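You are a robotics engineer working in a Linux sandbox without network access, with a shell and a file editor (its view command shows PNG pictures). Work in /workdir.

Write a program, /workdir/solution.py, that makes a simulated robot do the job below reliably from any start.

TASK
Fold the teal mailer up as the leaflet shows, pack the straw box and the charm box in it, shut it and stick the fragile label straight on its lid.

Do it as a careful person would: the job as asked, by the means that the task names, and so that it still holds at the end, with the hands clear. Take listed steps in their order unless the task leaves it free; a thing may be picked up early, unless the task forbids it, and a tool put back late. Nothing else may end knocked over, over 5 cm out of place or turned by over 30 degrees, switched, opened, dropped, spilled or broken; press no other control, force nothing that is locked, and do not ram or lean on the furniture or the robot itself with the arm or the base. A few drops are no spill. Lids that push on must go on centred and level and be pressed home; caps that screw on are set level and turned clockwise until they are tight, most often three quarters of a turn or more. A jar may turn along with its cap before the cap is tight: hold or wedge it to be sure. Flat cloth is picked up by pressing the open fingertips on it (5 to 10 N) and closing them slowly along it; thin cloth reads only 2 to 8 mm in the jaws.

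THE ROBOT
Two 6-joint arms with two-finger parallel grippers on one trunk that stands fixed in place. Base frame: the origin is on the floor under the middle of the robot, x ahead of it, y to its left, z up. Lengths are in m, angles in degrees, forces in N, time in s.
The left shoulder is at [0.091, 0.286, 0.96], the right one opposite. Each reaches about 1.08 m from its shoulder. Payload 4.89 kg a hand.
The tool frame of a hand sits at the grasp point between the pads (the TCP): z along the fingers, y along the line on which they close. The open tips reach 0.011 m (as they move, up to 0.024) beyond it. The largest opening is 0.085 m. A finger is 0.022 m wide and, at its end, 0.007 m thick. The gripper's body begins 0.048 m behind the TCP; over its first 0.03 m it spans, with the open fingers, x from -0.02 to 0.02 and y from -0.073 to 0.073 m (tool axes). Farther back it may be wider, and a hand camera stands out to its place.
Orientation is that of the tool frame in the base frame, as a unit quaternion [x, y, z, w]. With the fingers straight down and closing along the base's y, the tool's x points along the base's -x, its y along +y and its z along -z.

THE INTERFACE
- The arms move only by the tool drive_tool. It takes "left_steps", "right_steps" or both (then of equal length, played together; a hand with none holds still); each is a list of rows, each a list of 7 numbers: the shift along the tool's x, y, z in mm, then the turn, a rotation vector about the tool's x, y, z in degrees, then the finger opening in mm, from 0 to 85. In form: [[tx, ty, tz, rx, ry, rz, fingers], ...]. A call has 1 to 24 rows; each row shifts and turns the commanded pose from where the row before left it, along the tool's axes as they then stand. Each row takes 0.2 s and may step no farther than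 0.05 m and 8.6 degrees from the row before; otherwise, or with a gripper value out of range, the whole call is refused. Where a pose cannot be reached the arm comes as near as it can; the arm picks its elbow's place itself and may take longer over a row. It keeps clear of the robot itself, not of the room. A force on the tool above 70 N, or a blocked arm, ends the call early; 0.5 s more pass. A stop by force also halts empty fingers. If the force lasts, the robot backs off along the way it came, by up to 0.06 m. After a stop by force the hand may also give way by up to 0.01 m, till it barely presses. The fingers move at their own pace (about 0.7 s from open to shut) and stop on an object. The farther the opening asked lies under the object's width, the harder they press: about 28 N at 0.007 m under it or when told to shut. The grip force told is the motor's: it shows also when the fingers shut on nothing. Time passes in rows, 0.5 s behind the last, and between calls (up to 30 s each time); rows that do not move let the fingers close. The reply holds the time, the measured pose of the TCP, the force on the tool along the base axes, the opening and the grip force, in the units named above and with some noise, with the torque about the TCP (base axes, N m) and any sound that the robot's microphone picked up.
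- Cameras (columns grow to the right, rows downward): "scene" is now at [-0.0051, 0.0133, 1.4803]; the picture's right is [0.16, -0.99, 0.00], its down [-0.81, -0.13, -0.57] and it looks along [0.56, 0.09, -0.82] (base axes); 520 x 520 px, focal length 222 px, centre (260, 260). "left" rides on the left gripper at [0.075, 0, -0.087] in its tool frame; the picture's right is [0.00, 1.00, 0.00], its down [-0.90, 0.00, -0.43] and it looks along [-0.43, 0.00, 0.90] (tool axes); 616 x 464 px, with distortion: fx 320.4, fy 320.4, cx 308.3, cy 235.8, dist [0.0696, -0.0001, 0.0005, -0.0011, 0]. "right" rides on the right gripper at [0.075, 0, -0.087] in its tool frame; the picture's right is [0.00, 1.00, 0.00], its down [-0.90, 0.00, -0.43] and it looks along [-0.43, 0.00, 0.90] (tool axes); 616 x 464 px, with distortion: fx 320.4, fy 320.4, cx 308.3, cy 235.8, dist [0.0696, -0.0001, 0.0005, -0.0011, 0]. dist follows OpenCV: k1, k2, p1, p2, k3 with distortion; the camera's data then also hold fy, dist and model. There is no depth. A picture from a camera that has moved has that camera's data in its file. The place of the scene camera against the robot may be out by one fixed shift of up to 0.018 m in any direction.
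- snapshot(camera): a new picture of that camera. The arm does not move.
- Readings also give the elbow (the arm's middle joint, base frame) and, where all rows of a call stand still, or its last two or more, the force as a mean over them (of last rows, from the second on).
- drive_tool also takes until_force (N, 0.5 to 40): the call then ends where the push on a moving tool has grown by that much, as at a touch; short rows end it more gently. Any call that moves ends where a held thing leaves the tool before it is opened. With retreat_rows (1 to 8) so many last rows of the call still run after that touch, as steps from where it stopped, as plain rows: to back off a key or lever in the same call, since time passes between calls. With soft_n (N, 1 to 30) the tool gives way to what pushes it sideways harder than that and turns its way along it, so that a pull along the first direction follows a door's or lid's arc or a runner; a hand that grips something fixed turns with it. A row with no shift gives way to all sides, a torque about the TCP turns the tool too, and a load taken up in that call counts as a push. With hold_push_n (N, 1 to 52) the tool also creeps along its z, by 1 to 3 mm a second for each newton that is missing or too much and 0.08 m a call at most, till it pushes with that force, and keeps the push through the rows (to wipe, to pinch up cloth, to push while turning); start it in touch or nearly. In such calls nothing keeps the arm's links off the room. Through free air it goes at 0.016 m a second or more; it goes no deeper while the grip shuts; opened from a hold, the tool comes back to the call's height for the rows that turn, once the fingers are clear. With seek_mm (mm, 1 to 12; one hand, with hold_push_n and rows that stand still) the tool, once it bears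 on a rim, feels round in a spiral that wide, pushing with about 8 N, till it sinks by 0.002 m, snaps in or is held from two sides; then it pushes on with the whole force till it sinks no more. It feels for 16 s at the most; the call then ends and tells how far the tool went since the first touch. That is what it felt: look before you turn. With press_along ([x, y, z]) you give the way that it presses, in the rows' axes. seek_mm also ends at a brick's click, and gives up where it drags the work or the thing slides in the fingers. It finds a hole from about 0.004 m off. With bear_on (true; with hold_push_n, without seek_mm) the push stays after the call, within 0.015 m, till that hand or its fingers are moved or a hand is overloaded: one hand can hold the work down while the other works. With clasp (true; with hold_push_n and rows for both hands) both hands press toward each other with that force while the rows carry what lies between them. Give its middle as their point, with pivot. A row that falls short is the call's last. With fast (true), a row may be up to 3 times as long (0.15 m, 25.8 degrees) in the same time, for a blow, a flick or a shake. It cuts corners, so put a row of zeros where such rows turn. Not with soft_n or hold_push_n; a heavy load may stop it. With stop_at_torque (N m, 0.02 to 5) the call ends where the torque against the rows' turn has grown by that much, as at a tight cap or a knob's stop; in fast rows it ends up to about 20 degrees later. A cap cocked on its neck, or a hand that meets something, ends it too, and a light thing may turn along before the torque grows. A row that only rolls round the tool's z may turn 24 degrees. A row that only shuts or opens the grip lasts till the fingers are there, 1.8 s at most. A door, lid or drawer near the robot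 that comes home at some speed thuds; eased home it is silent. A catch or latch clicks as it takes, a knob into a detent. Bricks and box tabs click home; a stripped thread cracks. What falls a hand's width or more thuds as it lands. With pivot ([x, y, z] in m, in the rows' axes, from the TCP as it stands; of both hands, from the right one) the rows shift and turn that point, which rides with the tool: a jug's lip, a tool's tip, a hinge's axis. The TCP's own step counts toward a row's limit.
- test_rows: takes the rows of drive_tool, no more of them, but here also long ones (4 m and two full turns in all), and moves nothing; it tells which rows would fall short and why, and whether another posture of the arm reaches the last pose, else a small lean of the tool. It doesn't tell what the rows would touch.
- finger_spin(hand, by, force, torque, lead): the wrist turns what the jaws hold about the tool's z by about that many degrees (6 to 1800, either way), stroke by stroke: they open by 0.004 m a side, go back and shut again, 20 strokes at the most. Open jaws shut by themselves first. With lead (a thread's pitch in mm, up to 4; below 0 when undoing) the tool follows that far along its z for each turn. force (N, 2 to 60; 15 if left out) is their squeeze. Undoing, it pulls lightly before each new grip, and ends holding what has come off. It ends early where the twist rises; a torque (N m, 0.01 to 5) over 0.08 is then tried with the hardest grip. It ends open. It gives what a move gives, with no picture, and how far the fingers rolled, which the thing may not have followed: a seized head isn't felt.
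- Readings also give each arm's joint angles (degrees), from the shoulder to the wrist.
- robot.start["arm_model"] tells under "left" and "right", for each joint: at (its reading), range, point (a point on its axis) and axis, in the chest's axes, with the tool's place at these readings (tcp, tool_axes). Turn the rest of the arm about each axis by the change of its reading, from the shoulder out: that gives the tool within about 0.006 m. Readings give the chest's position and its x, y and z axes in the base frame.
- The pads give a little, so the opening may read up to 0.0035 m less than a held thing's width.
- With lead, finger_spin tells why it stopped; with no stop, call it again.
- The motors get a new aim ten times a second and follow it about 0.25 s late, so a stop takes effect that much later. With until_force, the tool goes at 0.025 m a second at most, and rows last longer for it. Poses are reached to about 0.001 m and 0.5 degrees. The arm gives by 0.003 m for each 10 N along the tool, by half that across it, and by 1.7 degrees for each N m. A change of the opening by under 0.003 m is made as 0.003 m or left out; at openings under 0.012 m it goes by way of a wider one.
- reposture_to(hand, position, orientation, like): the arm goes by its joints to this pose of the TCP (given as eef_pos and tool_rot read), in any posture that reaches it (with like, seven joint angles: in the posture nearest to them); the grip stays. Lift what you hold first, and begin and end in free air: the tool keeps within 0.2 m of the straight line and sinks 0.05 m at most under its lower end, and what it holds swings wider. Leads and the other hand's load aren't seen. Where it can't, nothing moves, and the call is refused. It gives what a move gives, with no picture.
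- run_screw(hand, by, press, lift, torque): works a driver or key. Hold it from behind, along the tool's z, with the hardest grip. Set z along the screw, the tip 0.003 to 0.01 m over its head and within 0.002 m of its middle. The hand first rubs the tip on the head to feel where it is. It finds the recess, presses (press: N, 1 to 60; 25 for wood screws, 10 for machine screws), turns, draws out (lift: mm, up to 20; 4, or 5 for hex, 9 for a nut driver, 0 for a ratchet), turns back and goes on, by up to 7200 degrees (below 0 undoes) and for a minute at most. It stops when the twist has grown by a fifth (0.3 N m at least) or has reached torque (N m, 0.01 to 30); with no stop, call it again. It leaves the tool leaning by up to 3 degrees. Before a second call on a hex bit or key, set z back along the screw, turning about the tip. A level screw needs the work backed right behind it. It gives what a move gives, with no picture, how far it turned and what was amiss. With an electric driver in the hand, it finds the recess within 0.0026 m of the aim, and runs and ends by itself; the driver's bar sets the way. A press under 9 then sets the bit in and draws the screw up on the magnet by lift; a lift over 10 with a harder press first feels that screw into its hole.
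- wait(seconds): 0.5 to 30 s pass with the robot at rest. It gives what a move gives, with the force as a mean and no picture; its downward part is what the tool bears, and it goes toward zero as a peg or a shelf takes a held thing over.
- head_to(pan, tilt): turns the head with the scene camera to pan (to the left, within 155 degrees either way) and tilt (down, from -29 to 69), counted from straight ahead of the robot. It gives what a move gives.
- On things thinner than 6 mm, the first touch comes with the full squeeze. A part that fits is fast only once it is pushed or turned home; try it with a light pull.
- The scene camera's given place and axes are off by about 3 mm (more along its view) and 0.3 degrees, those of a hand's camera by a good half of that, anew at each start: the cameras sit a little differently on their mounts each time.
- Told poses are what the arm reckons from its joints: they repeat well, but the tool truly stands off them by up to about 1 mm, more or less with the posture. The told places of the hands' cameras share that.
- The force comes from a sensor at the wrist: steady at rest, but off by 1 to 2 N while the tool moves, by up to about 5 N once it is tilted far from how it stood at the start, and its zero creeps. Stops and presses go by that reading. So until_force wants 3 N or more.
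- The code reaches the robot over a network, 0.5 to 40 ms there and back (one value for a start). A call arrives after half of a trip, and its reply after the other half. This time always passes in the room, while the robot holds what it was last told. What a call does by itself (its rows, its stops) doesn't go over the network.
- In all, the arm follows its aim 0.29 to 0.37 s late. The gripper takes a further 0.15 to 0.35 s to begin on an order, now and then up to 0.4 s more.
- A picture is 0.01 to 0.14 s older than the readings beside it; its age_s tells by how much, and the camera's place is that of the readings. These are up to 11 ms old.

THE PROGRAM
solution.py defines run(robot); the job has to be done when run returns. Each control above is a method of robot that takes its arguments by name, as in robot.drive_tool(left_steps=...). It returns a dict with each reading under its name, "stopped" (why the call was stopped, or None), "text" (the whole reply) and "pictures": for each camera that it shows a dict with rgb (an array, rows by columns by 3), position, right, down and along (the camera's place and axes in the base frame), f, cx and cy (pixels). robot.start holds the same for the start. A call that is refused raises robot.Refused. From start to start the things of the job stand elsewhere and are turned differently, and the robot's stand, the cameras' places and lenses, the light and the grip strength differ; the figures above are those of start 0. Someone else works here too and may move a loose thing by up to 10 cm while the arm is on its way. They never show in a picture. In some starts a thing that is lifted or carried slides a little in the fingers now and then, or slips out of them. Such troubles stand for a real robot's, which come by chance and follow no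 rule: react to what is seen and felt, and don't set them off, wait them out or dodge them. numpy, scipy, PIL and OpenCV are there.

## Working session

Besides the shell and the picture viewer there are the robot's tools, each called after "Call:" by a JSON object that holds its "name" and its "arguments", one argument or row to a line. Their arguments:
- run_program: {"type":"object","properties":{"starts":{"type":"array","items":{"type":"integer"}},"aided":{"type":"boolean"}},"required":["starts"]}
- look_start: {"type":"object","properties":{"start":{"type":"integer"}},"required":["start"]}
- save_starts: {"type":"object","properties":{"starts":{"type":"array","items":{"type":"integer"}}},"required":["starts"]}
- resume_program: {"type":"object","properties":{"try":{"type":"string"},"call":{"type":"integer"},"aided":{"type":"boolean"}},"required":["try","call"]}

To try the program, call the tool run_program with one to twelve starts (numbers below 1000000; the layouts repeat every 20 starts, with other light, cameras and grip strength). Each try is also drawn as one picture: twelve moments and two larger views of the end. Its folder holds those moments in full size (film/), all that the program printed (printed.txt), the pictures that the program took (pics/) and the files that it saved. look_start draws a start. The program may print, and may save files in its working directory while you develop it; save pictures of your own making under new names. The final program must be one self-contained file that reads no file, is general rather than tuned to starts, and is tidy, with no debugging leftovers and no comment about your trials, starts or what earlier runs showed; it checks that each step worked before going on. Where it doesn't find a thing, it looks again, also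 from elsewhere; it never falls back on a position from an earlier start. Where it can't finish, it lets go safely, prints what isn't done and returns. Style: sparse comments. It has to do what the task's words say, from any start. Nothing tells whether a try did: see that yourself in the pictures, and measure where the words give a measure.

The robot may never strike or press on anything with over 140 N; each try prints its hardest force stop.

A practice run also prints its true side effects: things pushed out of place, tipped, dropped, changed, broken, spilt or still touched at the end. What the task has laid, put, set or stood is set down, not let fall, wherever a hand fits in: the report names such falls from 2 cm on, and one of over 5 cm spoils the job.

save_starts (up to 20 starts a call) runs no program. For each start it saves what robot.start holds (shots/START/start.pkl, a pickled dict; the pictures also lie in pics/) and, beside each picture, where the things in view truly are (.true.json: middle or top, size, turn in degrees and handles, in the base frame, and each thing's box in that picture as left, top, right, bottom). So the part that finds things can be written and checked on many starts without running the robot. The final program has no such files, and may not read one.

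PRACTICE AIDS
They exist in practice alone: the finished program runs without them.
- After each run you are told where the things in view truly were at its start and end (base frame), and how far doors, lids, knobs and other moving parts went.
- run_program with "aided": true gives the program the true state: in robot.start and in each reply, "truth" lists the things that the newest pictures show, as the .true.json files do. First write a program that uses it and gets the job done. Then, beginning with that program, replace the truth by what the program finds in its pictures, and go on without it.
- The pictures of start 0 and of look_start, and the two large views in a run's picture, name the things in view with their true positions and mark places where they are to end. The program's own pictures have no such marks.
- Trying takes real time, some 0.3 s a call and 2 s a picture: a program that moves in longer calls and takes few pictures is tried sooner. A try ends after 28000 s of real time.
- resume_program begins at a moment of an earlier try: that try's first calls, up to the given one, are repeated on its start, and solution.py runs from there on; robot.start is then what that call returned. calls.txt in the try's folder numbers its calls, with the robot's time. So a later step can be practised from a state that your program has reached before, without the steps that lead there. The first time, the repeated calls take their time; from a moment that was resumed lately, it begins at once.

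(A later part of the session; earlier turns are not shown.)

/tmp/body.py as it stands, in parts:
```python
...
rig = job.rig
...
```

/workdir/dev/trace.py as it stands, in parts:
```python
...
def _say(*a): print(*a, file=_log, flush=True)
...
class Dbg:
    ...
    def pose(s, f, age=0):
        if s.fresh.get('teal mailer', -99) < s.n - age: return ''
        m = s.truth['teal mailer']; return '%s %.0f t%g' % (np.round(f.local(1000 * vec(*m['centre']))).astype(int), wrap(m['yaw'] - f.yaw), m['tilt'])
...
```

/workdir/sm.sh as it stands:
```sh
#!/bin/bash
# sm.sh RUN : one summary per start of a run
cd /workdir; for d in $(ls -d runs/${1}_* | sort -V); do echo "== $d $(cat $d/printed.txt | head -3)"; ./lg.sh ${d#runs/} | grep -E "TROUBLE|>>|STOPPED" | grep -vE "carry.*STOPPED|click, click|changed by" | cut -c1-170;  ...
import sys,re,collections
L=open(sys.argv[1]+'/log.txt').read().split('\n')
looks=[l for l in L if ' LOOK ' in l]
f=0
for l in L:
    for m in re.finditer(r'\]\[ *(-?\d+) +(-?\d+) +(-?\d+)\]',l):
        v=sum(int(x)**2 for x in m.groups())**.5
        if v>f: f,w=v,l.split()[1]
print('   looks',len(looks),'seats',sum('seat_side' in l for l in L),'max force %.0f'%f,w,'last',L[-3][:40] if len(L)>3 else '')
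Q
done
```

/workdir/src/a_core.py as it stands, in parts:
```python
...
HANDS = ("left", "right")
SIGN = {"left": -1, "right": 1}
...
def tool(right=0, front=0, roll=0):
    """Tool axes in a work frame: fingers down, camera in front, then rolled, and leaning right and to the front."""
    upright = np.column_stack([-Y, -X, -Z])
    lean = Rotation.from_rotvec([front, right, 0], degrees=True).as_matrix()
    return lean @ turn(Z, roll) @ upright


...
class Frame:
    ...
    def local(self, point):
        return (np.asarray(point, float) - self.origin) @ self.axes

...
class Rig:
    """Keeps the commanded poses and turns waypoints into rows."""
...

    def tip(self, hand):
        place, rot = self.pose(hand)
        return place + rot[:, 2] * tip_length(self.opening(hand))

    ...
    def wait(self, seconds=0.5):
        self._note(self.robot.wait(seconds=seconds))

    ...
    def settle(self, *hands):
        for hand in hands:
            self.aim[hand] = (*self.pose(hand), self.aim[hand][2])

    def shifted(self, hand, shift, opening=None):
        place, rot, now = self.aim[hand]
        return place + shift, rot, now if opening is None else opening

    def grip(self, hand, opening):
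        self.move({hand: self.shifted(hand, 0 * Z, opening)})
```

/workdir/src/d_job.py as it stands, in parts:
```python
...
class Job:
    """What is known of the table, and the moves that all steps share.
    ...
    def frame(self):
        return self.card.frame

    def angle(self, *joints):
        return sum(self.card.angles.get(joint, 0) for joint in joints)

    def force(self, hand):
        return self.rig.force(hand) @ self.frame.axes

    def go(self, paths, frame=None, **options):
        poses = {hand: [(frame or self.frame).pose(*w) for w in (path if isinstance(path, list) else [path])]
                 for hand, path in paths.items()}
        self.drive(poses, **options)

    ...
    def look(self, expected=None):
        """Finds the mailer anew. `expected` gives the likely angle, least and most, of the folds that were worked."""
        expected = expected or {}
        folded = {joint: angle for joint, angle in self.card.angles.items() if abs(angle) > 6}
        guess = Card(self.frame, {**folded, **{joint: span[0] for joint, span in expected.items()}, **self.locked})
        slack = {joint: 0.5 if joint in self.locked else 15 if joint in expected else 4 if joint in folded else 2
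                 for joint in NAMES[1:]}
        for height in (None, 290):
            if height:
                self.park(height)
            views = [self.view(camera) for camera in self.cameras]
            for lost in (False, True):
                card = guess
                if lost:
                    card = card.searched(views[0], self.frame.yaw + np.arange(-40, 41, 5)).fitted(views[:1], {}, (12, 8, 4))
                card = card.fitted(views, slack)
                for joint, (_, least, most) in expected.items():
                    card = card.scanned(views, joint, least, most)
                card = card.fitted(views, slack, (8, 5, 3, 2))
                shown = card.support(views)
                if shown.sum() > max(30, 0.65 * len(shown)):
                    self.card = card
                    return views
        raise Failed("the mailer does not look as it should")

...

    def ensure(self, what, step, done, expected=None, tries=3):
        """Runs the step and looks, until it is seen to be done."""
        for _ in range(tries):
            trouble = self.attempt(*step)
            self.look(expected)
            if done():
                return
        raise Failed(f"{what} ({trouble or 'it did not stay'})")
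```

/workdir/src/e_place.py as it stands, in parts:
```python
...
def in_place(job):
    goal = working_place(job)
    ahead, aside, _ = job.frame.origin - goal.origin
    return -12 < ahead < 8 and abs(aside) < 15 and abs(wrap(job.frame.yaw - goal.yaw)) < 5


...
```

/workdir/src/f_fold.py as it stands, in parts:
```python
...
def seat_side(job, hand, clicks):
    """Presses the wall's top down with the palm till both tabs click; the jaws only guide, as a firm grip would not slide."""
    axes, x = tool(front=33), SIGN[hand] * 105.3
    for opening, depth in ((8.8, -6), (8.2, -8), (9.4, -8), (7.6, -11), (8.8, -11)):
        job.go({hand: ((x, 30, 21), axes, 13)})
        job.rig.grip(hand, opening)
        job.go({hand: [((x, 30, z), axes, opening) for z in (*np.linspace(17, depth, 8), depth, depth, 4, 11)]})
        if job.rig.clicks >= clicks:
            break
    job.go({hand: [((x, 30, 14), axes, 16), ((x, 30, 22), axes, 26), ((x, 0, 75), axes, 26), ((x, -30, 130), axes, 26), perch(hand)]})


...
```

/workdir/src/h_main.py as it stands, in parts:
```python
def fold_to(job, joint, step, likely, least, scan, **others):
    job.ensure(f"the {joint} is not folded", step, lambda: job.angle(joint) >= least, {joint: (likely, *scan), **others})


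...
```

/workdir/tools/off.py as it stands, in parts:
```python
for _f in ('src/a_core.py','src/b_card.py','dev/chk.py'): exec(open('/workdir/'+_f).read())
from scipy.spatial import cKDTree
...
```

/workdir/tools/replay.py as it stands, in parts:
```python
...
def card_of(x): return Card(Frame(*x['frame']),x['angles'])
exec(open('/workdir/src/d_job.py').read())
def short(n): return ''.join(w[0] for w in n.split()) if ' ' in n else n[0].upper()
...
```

```bash
cd /workdir && cat src/g_pack.py src/h_main.py dev/trace.py
```

```text
GRASPS = {"straw box": (-90, 45, -6), "charm box": (0, 70, -17)}
BESIDE = vec(-215, -25, 0)


def hover(job, hand, name, waypoints, via=()):
    """Goes over the thing and looks at it from there, till it is found where it was thought to be."""
    for _ in range(4):
        before = job.things[name]
        job.drive({hand: [*via, *(before.pose(*w) for w in waypoints)]})
        frame = spot(job, name, [job.view(hand)])
        if frame and np.linalg.norm(frame.origin - before.origin) < 15 and abs(wrap(frame.yaw - before.yaw, 180)) < 12:
            return frame
        job.drive({hand: before.pose(*waypoints[0])})
        if not frame:
            search(job, hand, name)
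    raise Failed(f"the {name} does not lie still")


def search(job, hand, name):
    """Looks for a thing from above its last place and from around it, and comes back."""
    g, last = SIGN[hand], Frame((*job.things[name].origin[:2], job.frame.origin[2]), -90)
    start, high = job.rig.aim[hand], job.rig.shifted(hand, (last.origin[2] + 290 - job.rig.tip(hand)[2]) * Z)
    job.drive({hand: high})
    for x, y in ((0, 50), (-g * 120, 20), (g * 90, 110), (g * 60, -20)):
        job.rig.move({hand: last.pose((x, y, 290), UPRIGHT)})
        if spot(job, name, [job.view(hand)]) or spot(job, name, [job.view("scene")]):
            job.drive({hand: [high, start]})
            return
    raise Failed(f"the {name} was not found")


def extent(job, name):
    """Least and greatest x and y of a thing, in the mailer's frame."""
    points = job.frame.local(job.things[name].world(block(THINGS[name][1])))
    return points.min(0)[:2], points.max(0)[:2]


def in_mailer(job, name):
    return (np.abs(job.frame.local(job.things[name].origin)[:2]) < (100, 65)).all()


def move_box(job, name):
    """Takes a box by two sides and sets it down on the mailer's floor, or back where it was if that way is blocked."""
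    hand, rig = "left", job.rig
    azimuth, width, y = GRASPS[name]
    axes = leaning(0, azimuth)
    frame = hover(job, hand, name, [((0, 0, up), axes, min(85, width + 28)) for up in (150, 80)],
                  [job.frame.pose(BESIDE + 150 * Z, axes, width)])
    inside = in_mailer(job, name)
    wide = min(85, width + (9 if inside else 28))

    def held(where, *point):
        return *where.pose(point, axes, width)[:2], width - 8

    def carry(poses, **options):
        arrived = rig.move({hand: poses}, carrying=True, **options)
        if abs(rig.opening(hand) - width) > 5:
            raise Failed(f"the {name} is not in the jaws")
        return arrived

    def lower(where, x, y, z):
        """Lowers the box till it stands, and lets go only if that is about at the foreseen height."""
        carry([held(where, x, y, z - 1)], until_force=4)
        if where.local(rig.tip(hand))[2] > z + 12:
            return False
        rig.grip(hand, width + 8)
        job.go({hand: [((x, y - 2, 35), axes, width + 8), ((x, y - 5, 110), axes, width + 8)]}, where)
        return True

    job.go({hand: [((0, 0, up), axes, wide) for up in ((80, 80) if inside else (55, 30))]}, frame)
    job.go({hand: ((0, 0, 8), axes, wide)}, frame, until_force=6)
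    carry([held(frame, 0, 0, 8)] * 2)
    way = [held(frame, 0, 0, 85)] if inside else [held(frame, 0, 0, 45), *(held(job.frame, *BESIDE[:2], up) for up in (45, 88))]
    if carry([*way, held(job.frame, -60, y - 12, 88), held(job.frame, 0, y - 3, 85)]) and lower(job.frame, 0, y, 11):
        return
    carry([held(job.frame, 0, y - 5, 95), *way[::-1]])
    lower(frame, 0, 0, 8)
    raise Failed(f"the {name} does not go in")


def nudge(job):
    """Pushes the straw box toward the back wall to make room in front of it."""
    y, axes = max(-51, extent(job, "straw box")[0][1] - 16), tool(front=-6)
    job.go({"left": [((0, y + up / 10, 11 + up), axes, 45) for up in (140, 100, 70)]})
    job.go({"left": ((0, y, 11), axes, 45)}, until_force=6)
    job.go({"left": ((0, 3, 11), tool(front=6), 45)}, step=8)
    job.go({"left": [((0, -8, 11), UPRIGHT, 45), ((0, -20, 130), UPRIGHT, 45)]})


def peek(job, name):
    """Looks for a box in the mailer; tells whether it lies clear of where the lid's flaps will come down."""
    job.go({"left": ((20, -25, 190), leaning(0, -90), 0)})
    if not spot(job, name, job.look()[1:]):
        return False
    low, high = extent(job, name)
    return (low > (-86, -49)).all() and (high < (86, 68)).all()


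def pack(job, name):
    for _ in range(4):
        trouble = job.attempt(move_box, name)
        if trouble:
            job.look()
        elif peek(job, name):
            return
    raise Failed(f"the {name} is not packed ({trouble or 'it is not seen in its place'})")


def make_room(job):
    for _ in range(3):
        job.attempt(nudge)
        if peek(job, "straw box") and extent(job, "straw box")[0][1] > 7:
            return
    raise Failed("the straw box is not at the back")


PEELER = leaning(60, 90, -90)
LABEL_AT = 20


def peel(job):
    """Pinches the label's overhanging corner and lifts it off the feeder."""
    hand = "right"
    frame = hover(job, hand, "label", [((0, 20, up), UPRIGHT, 0) for up in (170, 130)])

    def at(opening=0, out=0, shift=(0, 0, 0)):
        return vec(15, -36, 0.5) + shift - (14 + out) * PEELER[:, 2], PEELER, opening

    job.go({hand: [((80, -60, 125), leaning(20, 90, -90), 42), at(46, 70, (0, -15, 10)), at(46, 35)]}, frame)
    job.go({hand: at(46)}, frame, step=10)
    job.go({hand: [at(opening) for opening in (25, 12, 0, 0)]}, frame)
    job.go({hand: [at(0, -0.5), at(shift=3 * Z), at(shift=25 * Z)]}, frame, step=4, carrying=True, until_force=8)
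    job.go({hand: [at(shift=70 * Z), at(shift=(0, -10, 80))]}, frame, step=10, carrying=True)


def lay(job):
    """Sets the label's drooping far edge on the lid, lays the rest down, and pins it while the jaws draw out."""
    hand, presser = "right", leaning(25, -90)

    def over(angle, opening=0, out=0, up=0):
        point = vec(LABEL_AT - 45 + 60 * cos(angle), -36, LID_TOP + 1 + 60 * sin(angle) + up)
        return point - (14 + out) * PEELER[:, 2], PEELER, opening

    job.go({hand: over(40, up=30), "left": ((-70, 10, 200), leaning(20, -90, 160), 0)}, carrying=True)
    job.view("left")
    job.go({hand: [over(40, up=10), *arc(over, 40, 0, 5)]}, step=6, carrying=True)
    job.go({"left": [((-70, 0, 190), presser, 0), *(((LABEL_AT - 12, 0, LID_TOP + up), presser, 0) for up in (42, 12, 5, 0))]})
    job.go({hand: [over(0, 9, up=3)] * 2 + [over(0, 9, out, 3) for out in (10, 25, 50)] + [perch(hand)]})
    job.go({"left": ((LABEL_AT - 12, 0, LID_TOP + 30), presser, 0)})


def rub_down(job):
    """Presses the label on, dab by dab, as wiping would drag the box along."""
    axes = leaning(0, -90)

    def dab(x, y, depth):
        return [((LABEL_AT + x, y, LID_TOP + up), axes, 0) for up in (14, 3, -depth / 2, -depth, -depth, -depth, 3, 14)]

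    job.go({"left": dab(0, 0, 4)[:2]})
    zero = job.force("left")
    job.go({"left": dab(0, 0, 4)[2:4]})
    depth = 4 + np.clip((10 - (job.force("left") - zero)[2]) / 2.2, -4, 4)
    places = (0, 0), (-30, 0), (-30, 30), (0, 30), (30, 30), (30, 0), (30, -30), (0, -30), (-30, -30)
    job.go({"left": [waypoint for place in places for waypoint in dab(*place, depth)]})
    job.go({"left": ((LABEL_AT + 30, 0, 190), axes, 0)})


def fold_to(job, joint, step, likely, least, scan, **others):
    job.ensure(f"the {joint} is not folded", step, lambda: job.angle(joint) >= least, {joint: (likely, *scan), **others})


def bring_to_edge(job):
    for _ in range(3):
        job.ensure("the mailer is not at the table's edge", [slide], lambda: in_place(job), tries=4)
        if calibrate(job):
            return
    raise Failed("the cameras do not agree")


def stand_walls(job):
    def ears(wall, likely):
        return {f"{hand} {wall} ear": (likely, -50, 10) for hand in HANDS}

    fold_to(job, "back", [break_back], 25, 15, (0, 40))
    fold_to(job, "back", [raise_back], 67, 55, (0, 80))
    fold_to(job, "front", [fold_front], 80, 73, (0, 105), **ears("front", -3))
    fold_to(job, "back", [fold_back], 91, 80, (55, 105), **ears("back", -28))


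def fold_ears(job):
    for hand in ("right", "left"):
        for wall in ("front", "back"):
            fold_to(job, f"{hand} {wall} ear", [fold_ear, hand, wall], 94, 84, (-45, 120))


def lift_side(job, hand):
    (hold_front if hand == "left" else hold_side)(job, OTHER[hand])
    pry(job, hand, -53 if hand == "left" else 0)


def lock_side(job, hand, clicks):
    (hold_front if hand == "left" else hold_side)(job, OTHER[hand])
    roll_side(job, hand)
    seat_side(job, hand, clicks)


def fold_sides(job):
    for _ in range(3):
        if not 82 < job.angle("back") < 90:
            job.attempt(set_back, "left", 87)
            job.look({"back": (87, 75, 98)})
    for hand in HANDS:
        fold_to(job, f"{hand} inner", [lift_side, hand], 25, 18, (0, 50))
        clicks = job.rig.clicks + 2
        trouble = job.attempt(lock_side, hand, clicks)
        if job.rig.clicks < clicks:
            raise Failed(f"the {hand} side is not locked ({trouble or 'its tabs did not click'})")
        parts = {"outer": 89.6, "top": 91, "inner": 88.5, "front ear": 89.6, "back ear": 89.6}
        job.locked.update({f"{hand} {part}": angle for part, angle in parts.items()}, front=90, back=89.5)
        job.let_go(OTHER[hand])
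        job.park()
        job.look()


def pack_boxes(job):
    pack(job, "straw box")
    make_room(job)
    pack(job, "charm box")
    job.park(230)
    job.look()


def fold_lid_flaps(job):
    for hand in ("right", "left"):
        fold_to(job, f"{hand} wing", [fold_wing, hand], 98, 82, (0, 120))
    fold_to(job, "tuck", [fold_tuck], 67, 48, (0, 90))


def shut_lid(job):
    for _ in range(3):
        trouble = job.attempt(shut)
        if not trouble:
            job.locked.update(lid=90.5, tuck=89)
            job.look()
            return
        job.look({"lid": (45, 0, 90), "tuck": (75, 45, 110)})
    raise Failed(f"the lid is not shut ({trouble})")


def label_lid(job):
    peel(job)
    lay(job)
    rub_down(job)
    label = locate(job.view("left"), "label", job.frame.origin[2] + LID_TOP)
    job.park()
    job.look()
    if not label or abs(wrap(label.yaw - job.frame.yaw, 90)) > 5:
        raise Failed("the label is not seen straight on the lid")


STAGES = [("finding the things", survey), ("squaring the mailer up", bring_to_edge), ("front and back wall", stand_walls),
          ("ears", fold_ears), ("side walls", fold_sides), ("packing", pack_boxes), ("wings and tuck flap", fold_lid_flaps),
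          ("shutting", shut_lid), ("label", label_lid)]


def run(robot):
    job = Job(robot)
    for index, (_, stage) in enumerate(STAGES):
        trouble = job.attempt(stage)
        if trouble:
            print(f"Stopped: {trouble}. Not done: {', '.join(name for name, _ in STAGES[index:])}.")
            return


# ---- development tracing ----
import json, pickle, sys, time, traceback
np.set_printoptions(suppress=True, linewidth=220, precision=1)
_TN = {'front wall': 'front', 'back wall': 'back', 'lid': 'lid', 'tuck flap': 'tuck'}
for _s in HANDS:
    _TN.update({_s + ' outer wall': _s + ' outer', _s + ' wall top': _s + ' top', _s + ' inner wall': _s + ' inner', _s + ' lid wing': _s + ' wing', _s + ' front ear': _s + ' front ear', _s + ' back ear': _s + ' back ear'})
_log = open('log.txt', 'w')
def _say(*a): print(*a, file=_log, flush=True)
def _short(n): return ''.join(w[0] for w in n.split()) if ' ' in n else n[0].upper()
class Dbg:
    def __init__(s, robot):
        s.r = robot; s.start = robot.start; s.truth = {}; s.seen = []; s.n = 0; s.Refused = robot.Refused; s.clock = 0; s.fresh = {}; s.note(robot.start)
    def note(s, rep):
        tr = rep.get('truth'); s.clock = rep.get('clock', s.clock)
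        if tr:
            s.seen = tr
            for t in tr: s.truth[t['name']] = t; s.fresh[t['name']] = s.n
        for l in rep.get('text', '').split('\n'):
            if l and not l.startswith(('taken', 'clock', 'left_', 'right_', 'chest', 'head', 'left joints', 'right joints', 'stops so far', 'hardest press')) and 'changed by as much' not in l: _say('   >>', s.n, l[:160])
        return rep
    def __getattr__(s, k):
        f = getattr(s.r, k)
        def g(**kw):
            s.n += 1; rep = f(**kw)
            return s.note(rep) if k != 'test_rows' else rep
        return g
    def angles(s, age=0): return {v: s.truth['teal mailer ' + k]['now'] for k, v in _TN.items() if s.fresh.get('teal mailer ' + k, -99) >= s.n - age}
    def pose(s, f, age=0):
        if s.fresh.get('teal mailer', -99) < s.n - age: return ''
        m = s.truth['teal mailer']; return '%s %.0f t%g' % (np.round(f.local(1000 * vec(*m['centre']))).astype(int), wrap(m['yaw'] - f.yaw), m['tilt'])
_J = []
def _where():
    fs = [f for f in traceback.extract_stack()[:-2] if f.name not in ('go', 'drive', 'move', 'grip', 'ensure', 'step', '<lambda>', '_move', '_look')]
    return '%s:%d' % (fs[-1].name, fs[-1].lineno)
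def _state(tag):
    j = _J[0]; r = j.rig.robot
    _say('#%d %s |' % (r.n, tag), ' '.join('%s%s%s w%.0f' % (h[0], np.round(j.frame.local(j.rig.tip(h))).astype(int), np.round(j.force(h)).astype(int), j.rig.opening(h)) for h in HANDS), '|', r.pose(j.frame), ' '.join('%s=%.0f' % (_short(k), v) for k, v in sorted(r.angles().items()) if abs(v) > 1.5))
_m0, _w0, _l0, _i0, _v0 = Rig.move, Rig.wait, Job.look, Job.__init__, Job.view
def _move(s, *a, **k):
    ok = _m0(s, *a, **k); _state(_where() + ('' if ok else ' STOPPED')); return ok
def _wait(s, *a, **k): _w0(s, *a, **k); _state('wait')
def _init(s, robot): _i0(s, robot); _J[:] = [s]; s.shots = []
def _view(s, camera, picture=None):
    picture = picture or s.rig.picture(camera)
    hands = [(s.rig.tip(h), s.rig.pose(h)[1], s.rig.opening(h)) for h in HANDS]
    s.shots.append(dict(n=s.rig.robot.n, camera=camera, picture={**picture, 'rgb': cv2.imencode('.png', picture['rgb'])[1]}, hands=hands, mount=s.cameras[camera].mount.copy(), cast=(s.cameras[camera].cast, s.cameras[camera].greys), truth=dict(s.rig.robot.truth), frame=(s.frame.origin, s.frame.yaw), angles=dict(s.card.angles), locked=dict(s.locked)))
    return _v0(s, camera, picture)
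def _look(s, expected=None, *a, **k):
    r = s.rig.robot; n = len(s.shots); t = time.process_time(); before = s.frame
    try: out = _l0(s, expected, *a, **k)
    finally:
        for x in s.shots[n:]: x['expected'] = expected; x['look'] = n
    T = r.angles(4); sup = [s.card.support([v]) for v in out]
    _say('#%d LOOK %s moved %s %.1f err %s sup %s %.1fs |' % (r.n, _where(), before.local(s.frame.origin)[:2], s.frame.yaw - before.yaw, r.pose(s.frame, 4), ['%d/%d' % (x.sum(), len(x)) for x in sup], time.process_time() - t),
         ' '.join('%s=%.0f%s' % (_short(k), v, '(%.0f)' % T[k] if k in T and abs(T[k] - v) > 1.5 else '') for k, v in sorted(s.card.angles.items()) if abs(v) > 1.5 or abs(T.get(k, 0)) > 1.5))
    s.saves[r.n] = dict(frame=(list(s.frame.origin), s.frame.yaw), angles={k: float(v) for k, v in s.card.angles.items()}, locked=dict(s.locked), edge=s.edge and float(s.edge), mounts={k: list(v.mount) for k, v in s.cameras.items()}, casts={k: (v.cast.tolist(), v.greys) for k, v in s.cameras.items()}, things={k: (list(v.origin), v.yaw) for k, v in s.things.items()}, aim={h: [np.asarray(x).tolist() for x in a] for h, a in s.rig.aim.items()}, ways={h: [[np.asarray(x).tolist() for x in p] for p in w] for h, w in s.ways_out.items()})
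    return out
_s0 = spot
def spot(job, name, views):
    f = _s0(job, name, views); r = job.rig.robot; k = name if name != 'label' else 'fragile label'; t = r.truth.get(k)
    if len(views) == 1: _say('#%d SPOT %s' % (r.n, name), f and (job.frame.local(f.origin), round(f.yaw - job.frame.yaw, 1)), 'true', t and r.fresh[k] >= r.n - 1 and (job.frame.local(1000 * vec(*t['centre'])), round(t['yaw'] - job.frame.yaw, 1), t.get('tilt')))
    return f
Rig.move, Rig.wait, Job.look, Job.__init__, Job.view, Job.saves = _move, _wait, _look, _init, _view, {}
def restore(robot, d):
    j = Job(robot); j.card = Card(Frame(*d['frame']), d['angles']); j.edge = d['edge']; j.locked = d.get('locked', {})
    for k, v in d['mounts'].items(): j.cameras[k].mount[:] = v
    for k, v in d.get('casts', {}).items(): j.cameras[k].cast, j.cameras[k].greys = np.float32(v[0]), v[1]
    j.things = {k: Frame(*v) for k, v in d['things'].items()}
    j.ways_out = {h: [(np.array(p[0]), np.array(p[1]), p[2]) for p in w] for h, w in d['ways'].items()}
    j.rig.aim = {h: (np.array(p[0]), np.array(p[1]), p[2]) for h, p in d['aim'].items()}
    return j
_a0 = Job.withdraw
def _withdraw(s):
    _say('#%d TROUBLE' % s.rig.robot.n, repr(sys.exc_info()[1]), [f.name for f in traceback.extract_tb(sys.exc_info()[2])][1:]); _a0(s)
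Job.withdraw = _withdraw
_run0 = run
def run(robot):
    robot = Dbg(robot)
    try: (globals().get('resumed') or _run0)(robot)
    except Failed as e: print('FAILED', e, 'at call', robot.n); _say(traceback.format_exc())
    finally:
        if _J:
            j = _J[0]; pickle.dump(j.shots, open('shots.pkl', 'wb')); json.dump(j.saves, open('saves.json', 'w')); _say('mounts', [c.mount for c in j.cameras.values()])
```

```bash
cd /workdir && ls runs | tail -12; for d in runs/07[3-5]_*; do echo == $d; grep -E "seat_side|click" $d/log.txt | cut -c1-110 | sed -E 's/\[ */[/g; s/  */ /g' | head -24; done | head -150
```

```text
070_start17
071_start20
071_start31
071_start38
072_start38
073_start38
074_start23
074_start27
074_start33
074_start38
075_start33
076_start33
== runs/073_start38
 >> 182 heard: click, click
== runs/074_start23
#155 seat_side:1097 | l[-106 30 22][2 0 0] w13 r[43 -65 36][1 2 8] w3 | [-1 0 1] -0 t0 B=86 F=91 lbe=9
#156 seat_side:1098 | l[-105 30 21][3 -1 -1] w10 r[43 -66 36][0 3 7] w3 | [0 0 1] -0 t0 B=86 F=91 lbe=9
 >> 157 heard: click, click
#157 seat_side:1099 | l[-105 29 12][2 -1 6] w10 r[44 -66 36][0 3 7] w3 | [0 0 1] -0 t0 B=88 F=91 lbe=9
#158 seat_side:1102 | l[-206 -55 199][2 1 -1] w0 r[44 -66 36][1 2 8] w3 | [0 0 1] -0 t0 B=88 F=91 lfe=90
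#192 seat_side:1097 | l[-105 0 36][0 -1 8] w10 r[106 30 23][1 1 -1] w13 | [0 -1 1] 0 t0 B=88 lfe=
 >> 193 heard: click, click
#193 seat_side:1098 | l[-105 0 36][1 2 4] w10 r[106 30 22][1 1 -2] w10 | [0 -1 2] 0 t0 B=89 lfe=90 
#194 seat_side:1099 | l[-105 0 36][0 0 8] w10 r[106 29 12][1 0 2] w10 | [1 -1 1] 0 t0 B=89 lfe=90 li=
#195 seat_side:1102 | l[-105 0 36][0 -1 8] w10 r[205 -55 201][1 2 -1] w0 | [0 -1 1] 0 t0 B=89 F=90 
== runs/074_start27
#158 seat_side:1097 | l[-105 30 21][0 0 1] w13 r[44 -65 37][-2 0 10] w3 | [0 2 1] -0 t0 B=85 F=91 lbe=9
#159 seat_side:1098 | l[-105 30 21][2 1 1] w9 r[44 -65 37][-1 -1 10] w3 | [-1 2 1] -0 t0 B=85 F=91 lbe
 >> 160 heard: click, click
#160 seat_side:1099 | l[-105 29 12][1 -1 7] w10 r[44 -65 37][-2 -1 10] w3 | [-1 2 1] -0 t0 B=88 F=91
#161 seat_side:1102 | l[-205 -55 200][-1 0 1] w0 r[44 -65 37][-1 -1 10] w3 | [-1 2 1] -0 t0 B=88 F=91 
#196 seat_side:1097 | l[-105 0 36][-1 -2 6] w10 r[106 30 21][0 1 0] w13 | [0 1 2] 1 t0 B=88 lfe=90 li=
#197 seat_side:1098 | l[-105 0 36][0 2 3] w10 r[105 30 21][-2 0 0] w10 | [0 1 2] 1 t0 B=88 lfe=90 li=
 >> 198 heard: click, click
#198 seat_side:1099 | l[-105 0 35][-1 -1 6] w10 r[105 29 12][-1 -1 4] w10 | [0 1 1] 1 t0 B=89 lfe=90 
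#199 seat_side:1102 | l[-105 0 35][-1 -2 8] w10 r[205 -55 200][-1 0 0] w0 | [0 1 1] 1 t0 B=89 F=90 lfe
== runs/074_start33
#191 seat_side:1097 | l[-103 32 21][0 0 1] w14 r[44 -67 36][0 0 7] w3 | [1 0 1] 0 t0 B=85 F=91 lbe=90 lf
#193 seat_side:1098 | l[-105 31 21][1 3 1] w10 r[44 -67 36][-1 -4 11] w3 | [0 -1 1] 0 t0 B=85 F=91 lbe
#193 seat_side:1098 | l[-105 31 21][1 3 1] w10 r[44 -67 36][-1 -4 11] w3 | [0 -1 1] 0 t0 B=85 F=91 lbe
 >> 194 heard: click, click
#194 seat_side:1099 | l[-105 29 12][0 0 6] w10 r[44 -66 36][-1 -4 11] w3 | [0 -1 1] 0 t0 B=88 F=91 lbe
#195 seat_side:1102 | l[-204 -56 200][0 1 0] w0 r[44 -66 36][-1 -3 11] w3 | [0 0 1] 0 t0 B=88 F=91 lfe=90 
#229 seat_side:1097 | l[-103 0 36][0 1 9] w10 r[105 30 21][1 1 -1] w16 | [2 0 1] 1 t0 B=88 lfe=90 li=
#230 seat_side:1098 | l[-103 0 36][-1 1 7] w10 r[106 29 21][4 1 -1] w11 | [2 0 1] 1 t0 B=88 lfe=90 
#231 seat_side:1099 | l[-103 0 36][-1 1 7] w10 r[106 29 14][3 0 7] w11 | [2 0 1] 1 t0 B=88 lfe=90 li=
#232 seat_side:1097 | l[-103 0 36][0 2 5] w10 r[105 29 20][1 1 -2] w14 | [2 -1 1] 0 t0 B=88 lfe=90 
#233 seat_side:1098 | l[-103 0 36][-1 0 9] w10 r[106 30 20][4 2 -2] w10 | [2 -1 1] 0 t0 B=88 lfe=
#234 seat_side:1099 | l[-104 0 36][-1 1 8] w10 r[106 29 14][6 -1 7] w10 | [2 -1 1] 0 t0 B=88 lfe=
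#235 seat_side:1097 | l[-103 0 36][-1 0 7] w10 r[105 30 20][1 2 -3] w14 | [2 -1 2] 0 t0 B=88 lfe=
#236 seat_side:1098 | l[-103 0 36][-1 1 7] w10 r[106 30 20][4 2 -2] w10 | [2 -1 2] 0 t1 B=88 lfe=
#238 seat_side:1099 | l[-104 0 36][-3 5 8] w10 r[105 31 14][4 2 10] w11 | [1 0 1] 0 t0 B=88 lfe=90 
#238 seat_side:1099 | l[-104 0 36][-3 5 8] w10 r[105 31 14][4 2 10] w11 | [1 0 1] 0 t0 B=88 lfe=90 
#239 seat_side:1097 | l[-102 -1 36][-2 1 8] w10 r[106 31 20][4 2 -1] w13 | [3 -2 2] 0 t0 B=88 lfe=
#240 seat_side:1098 | l[-103 -1 36][-3 1 8] w10 r[107 30 20][6 2 -1] w10 | [2 -2 2] 0 t0 B=88 lfe=
 >> 241 heard: click, click
#244 seat_side:1099 | l[-103 -1 36][-1 1 4] w10 r[106 30 12][5 2 6] w10 | [2 -1 1] 0 t0 B=89 lfe=90 
#244 seat_side:1099 | l[-103 -1 36][-1 1 4] w10 r[106 30 12][5 2 6] w10 | [2 -1 1] 0 t0 B=89 lfe=90 
#244 seat_side:1099 | l[-103 -1 36][-1 1 4] w10 r[106 30 12][5 2 6] w10 | [2 -1 1] 0 t0 B=89 lfe=90 
#244 seat_side:1099 | l[-103 -1 36][-1 1 4] w10 r[106 30 12][5 2 6] w10 | [2 -1 1] 0 t0 B=89 lfe=90 
#245 seat_side:1102 | l[-102 0 36][0 -2 7] w10 r[205 -55 200][0 0 2] w0 | [3 -1 1] 0 t0 B=89 F=91 lfe
== runs/074_start38
#155 seat_side:1097 | l[-105 29 22][4 -2 0] w14 r[44 -63 36][-4 3 7] w3 | [-1 4 2] -1 t0 B=85 F=91
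#156 seat_side:1098 | l[-106 29 22][2 -3 0] w10 r[44 -63 36][-4 3 5] w3 | [-1 3 2] -1 t0 B=85 F=91
 >> 157 heard: click, click
#158 seat_side:1099 | l[-105 30 12][1 2 7] w10 r[44 -63 36][-3 3 7] w3 | [-1 4 1] -1 t0 B=88 F=90 lb
#158 seat_side:1099 | l[-105 30 12][1 2 7] w10 r[44 -63 36][-3 3 7] w3 | [-1 4 1] -1 t0 B=88 F=90 lb
#159 seat_side:1102 | l[-205 -57 199][1 0 -1] w0 r[45 -64 36][0 2 7] w3 | [0 3 2] -1 t0 B=88 F=90 lfe=90
#194 seat_side:1097 | l[-106 0 36][1 0 4] w10 r[105 30 22][0 1 -1] w13 | [-1 0 2] -0 t0 B=88 lfe=90
 >> 195 heard: click, click
#195 seat_side:1098 | l[-106 0 36][1 0 3] w10 r[105 30 21][-1 0 -2] w10 | [-1 0 2] -0 t0 B=89 lfe=90
#196 seat_side:1099 | l[-106 -1 36][1 0 3] w10 r[105 29 12][-1 -1 4] w10 | [-1 0 1] -0 t0 B=89 lfe=90
#197 seat_side:1102 | l[-106 -1 36][1 0 4] w10 r[205 -55 200][-1 1 -1] w0 | [-1 -1 2] -0 t0 B=89 F=90 lf
== runs/075_start33
```

```bash
cd /workdir && python3 - <<'P'
import re
def sub(f,a,b):
    s=open(f).read(); assert s.count(a)==1,(f,a,s.count(a)); open(f,'w').write(s.replace(a,b))
sub('src/a_core.py','''    def shifted(self''','''    def astray(self, hand):
        (place, rot), aim = self.pose(hand), self.aim[hand]
        return np.linalg.norm(place - aim[0]) > 1.3 or Rotation.from_matrix(rot.T @ aim[1]).magnitude() > 0.012

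    def resync(self, hands):
        """Takes up where free hands stand, as a stop under load leaves their commanded pose uncertain."""
        if any(map(self.astray, hands)):
            self.wait()
            self.settle(*filter(self.astray, hands))

    def shifted(self''')
sub('src/a_core.py','''    def tip(self''','''    def squeeze(self, hand):
        return self.reply[hand + "_gripper_force"]

    def tip(self''')
sub('src/d_job.py','''        for height in (None, 290):
''','''        self.rig.resync([hand for hand in HANDS if hand not in self.ways_out])
        for height in (None, 290):
''')
sub('src/h_main.py','-53 if','-56 if')
sub('src/h_main.py','''def fold_to(job, joint, step, likely, least, scan, **others):
    job.ensure(f"the {joint} is not folded", step, lambda: job.angle(joint) >= least, {joint: (likely, *scan), **others})''','''def fold_to(job, joint, step, likely, least, scan, **others):
    job.ensure(f"the {joint} is not folded", step, lambda: job.angle(joint) >= least, {joint: (likely, *scan), **others})''')
sub('src/d_job.py','expected=None, tries=3):','expected=None, tries=4):')
sub('src/e_place.py',', lambda: in_place(job), tries=4)',', lambda: in_place(job))') if False else None
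sub('src/h_main.py',', lambda: in_place(job), tries=4)',', lambda: in_place(job))')
sub('src/f_fold.py','''    axes, x = tool(front=33), SIGN[hand] * 105.3
    for opening, depth in ((8.8, -6), (8.2, -8), (9.4, -8), (7.6, -11), (8.8, -11)):
        job.go({hand: ((x, 30, 21), axes, 13)})
        job.rig.grip(hand, opening)
        job.go({hand: [((x, 30, z), axes, opening) for z in (*np.linspace(17, depth, 8), depth, depth, 4, 11)]})
        if job.rig.clicks >= clicks:
            break
''','''    rig, axes, x, opening = job.rig, tool(front=33), SIGN[hand] * 105.3, 8.8
    for depth in (-6, -8, -8, -11, -11):
        for _ in range(4):
            job.go({hand: ((x, 30, 21), axes, 14)})
            rig.grip(hand, opening)
            if 4 < rig.squeeze(hand) < 13:
                break
            opening += np.clip((rig.squeeze(hand) - 8) / 12, -0.7, 0.7)
        job.go({hand: [((x, 30, z), axes, rig.aim[hand][2]) for z in (*np.linspace(17, depth, 8), depth, depth, 4, 11)]})
        if rig.clicks >= clicks:
            break
''')
sub('dev/trace.py',"""'%s%s%s w%.0f' % (h[0], np.round(j.frame.local(j.rig.tip(h))).astype(int), np.round(j.force(h)).astype(int), j.rig.opening(h))""","""'%s%s%s w%.1f/%.0f' % (h[0], np.round(j.frame.local(j.rig.tip(h))).astype(int), np.round(j.force(h)).astype(int), j.rig.opening(h), j.rig.squeeze(h))""")
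sub('dev/trace.py',"""Rig.move, Rig.wait, Job.look""","""_r0 = Rig.resync
def _resync(s, hands):
    b = dict(s.aim); _r0(s, hands)
    for h in hands:
        if s.aim[h] is not b[h]: _say('#%d RESYNC' % s.robot.n, h, s.aim[h][0] - b[h][0], '%.1f' % np.degrees(Rotation.from_matrix(s.aim[h][1].T @ b[h][1]).magnitude()))
Rig.resync = _resync
Rig.move, Rig.wait, Job.look""")
sub('sm.sh','TROUBLE|>>|STOPPED','TROUBLE|>>|STOPPED|RESYNC')
P
./b.sh && wc -l solution.py
```

```text
1564 solution.pyTraceback (most recent call last):
  File "<stdin>", line 50, in <module>
  File "<stdin>", line 3, in sub
AssertionError: ('dev/trace.py', 'Rig.move, Rig.wait, Job.look', 2)
```

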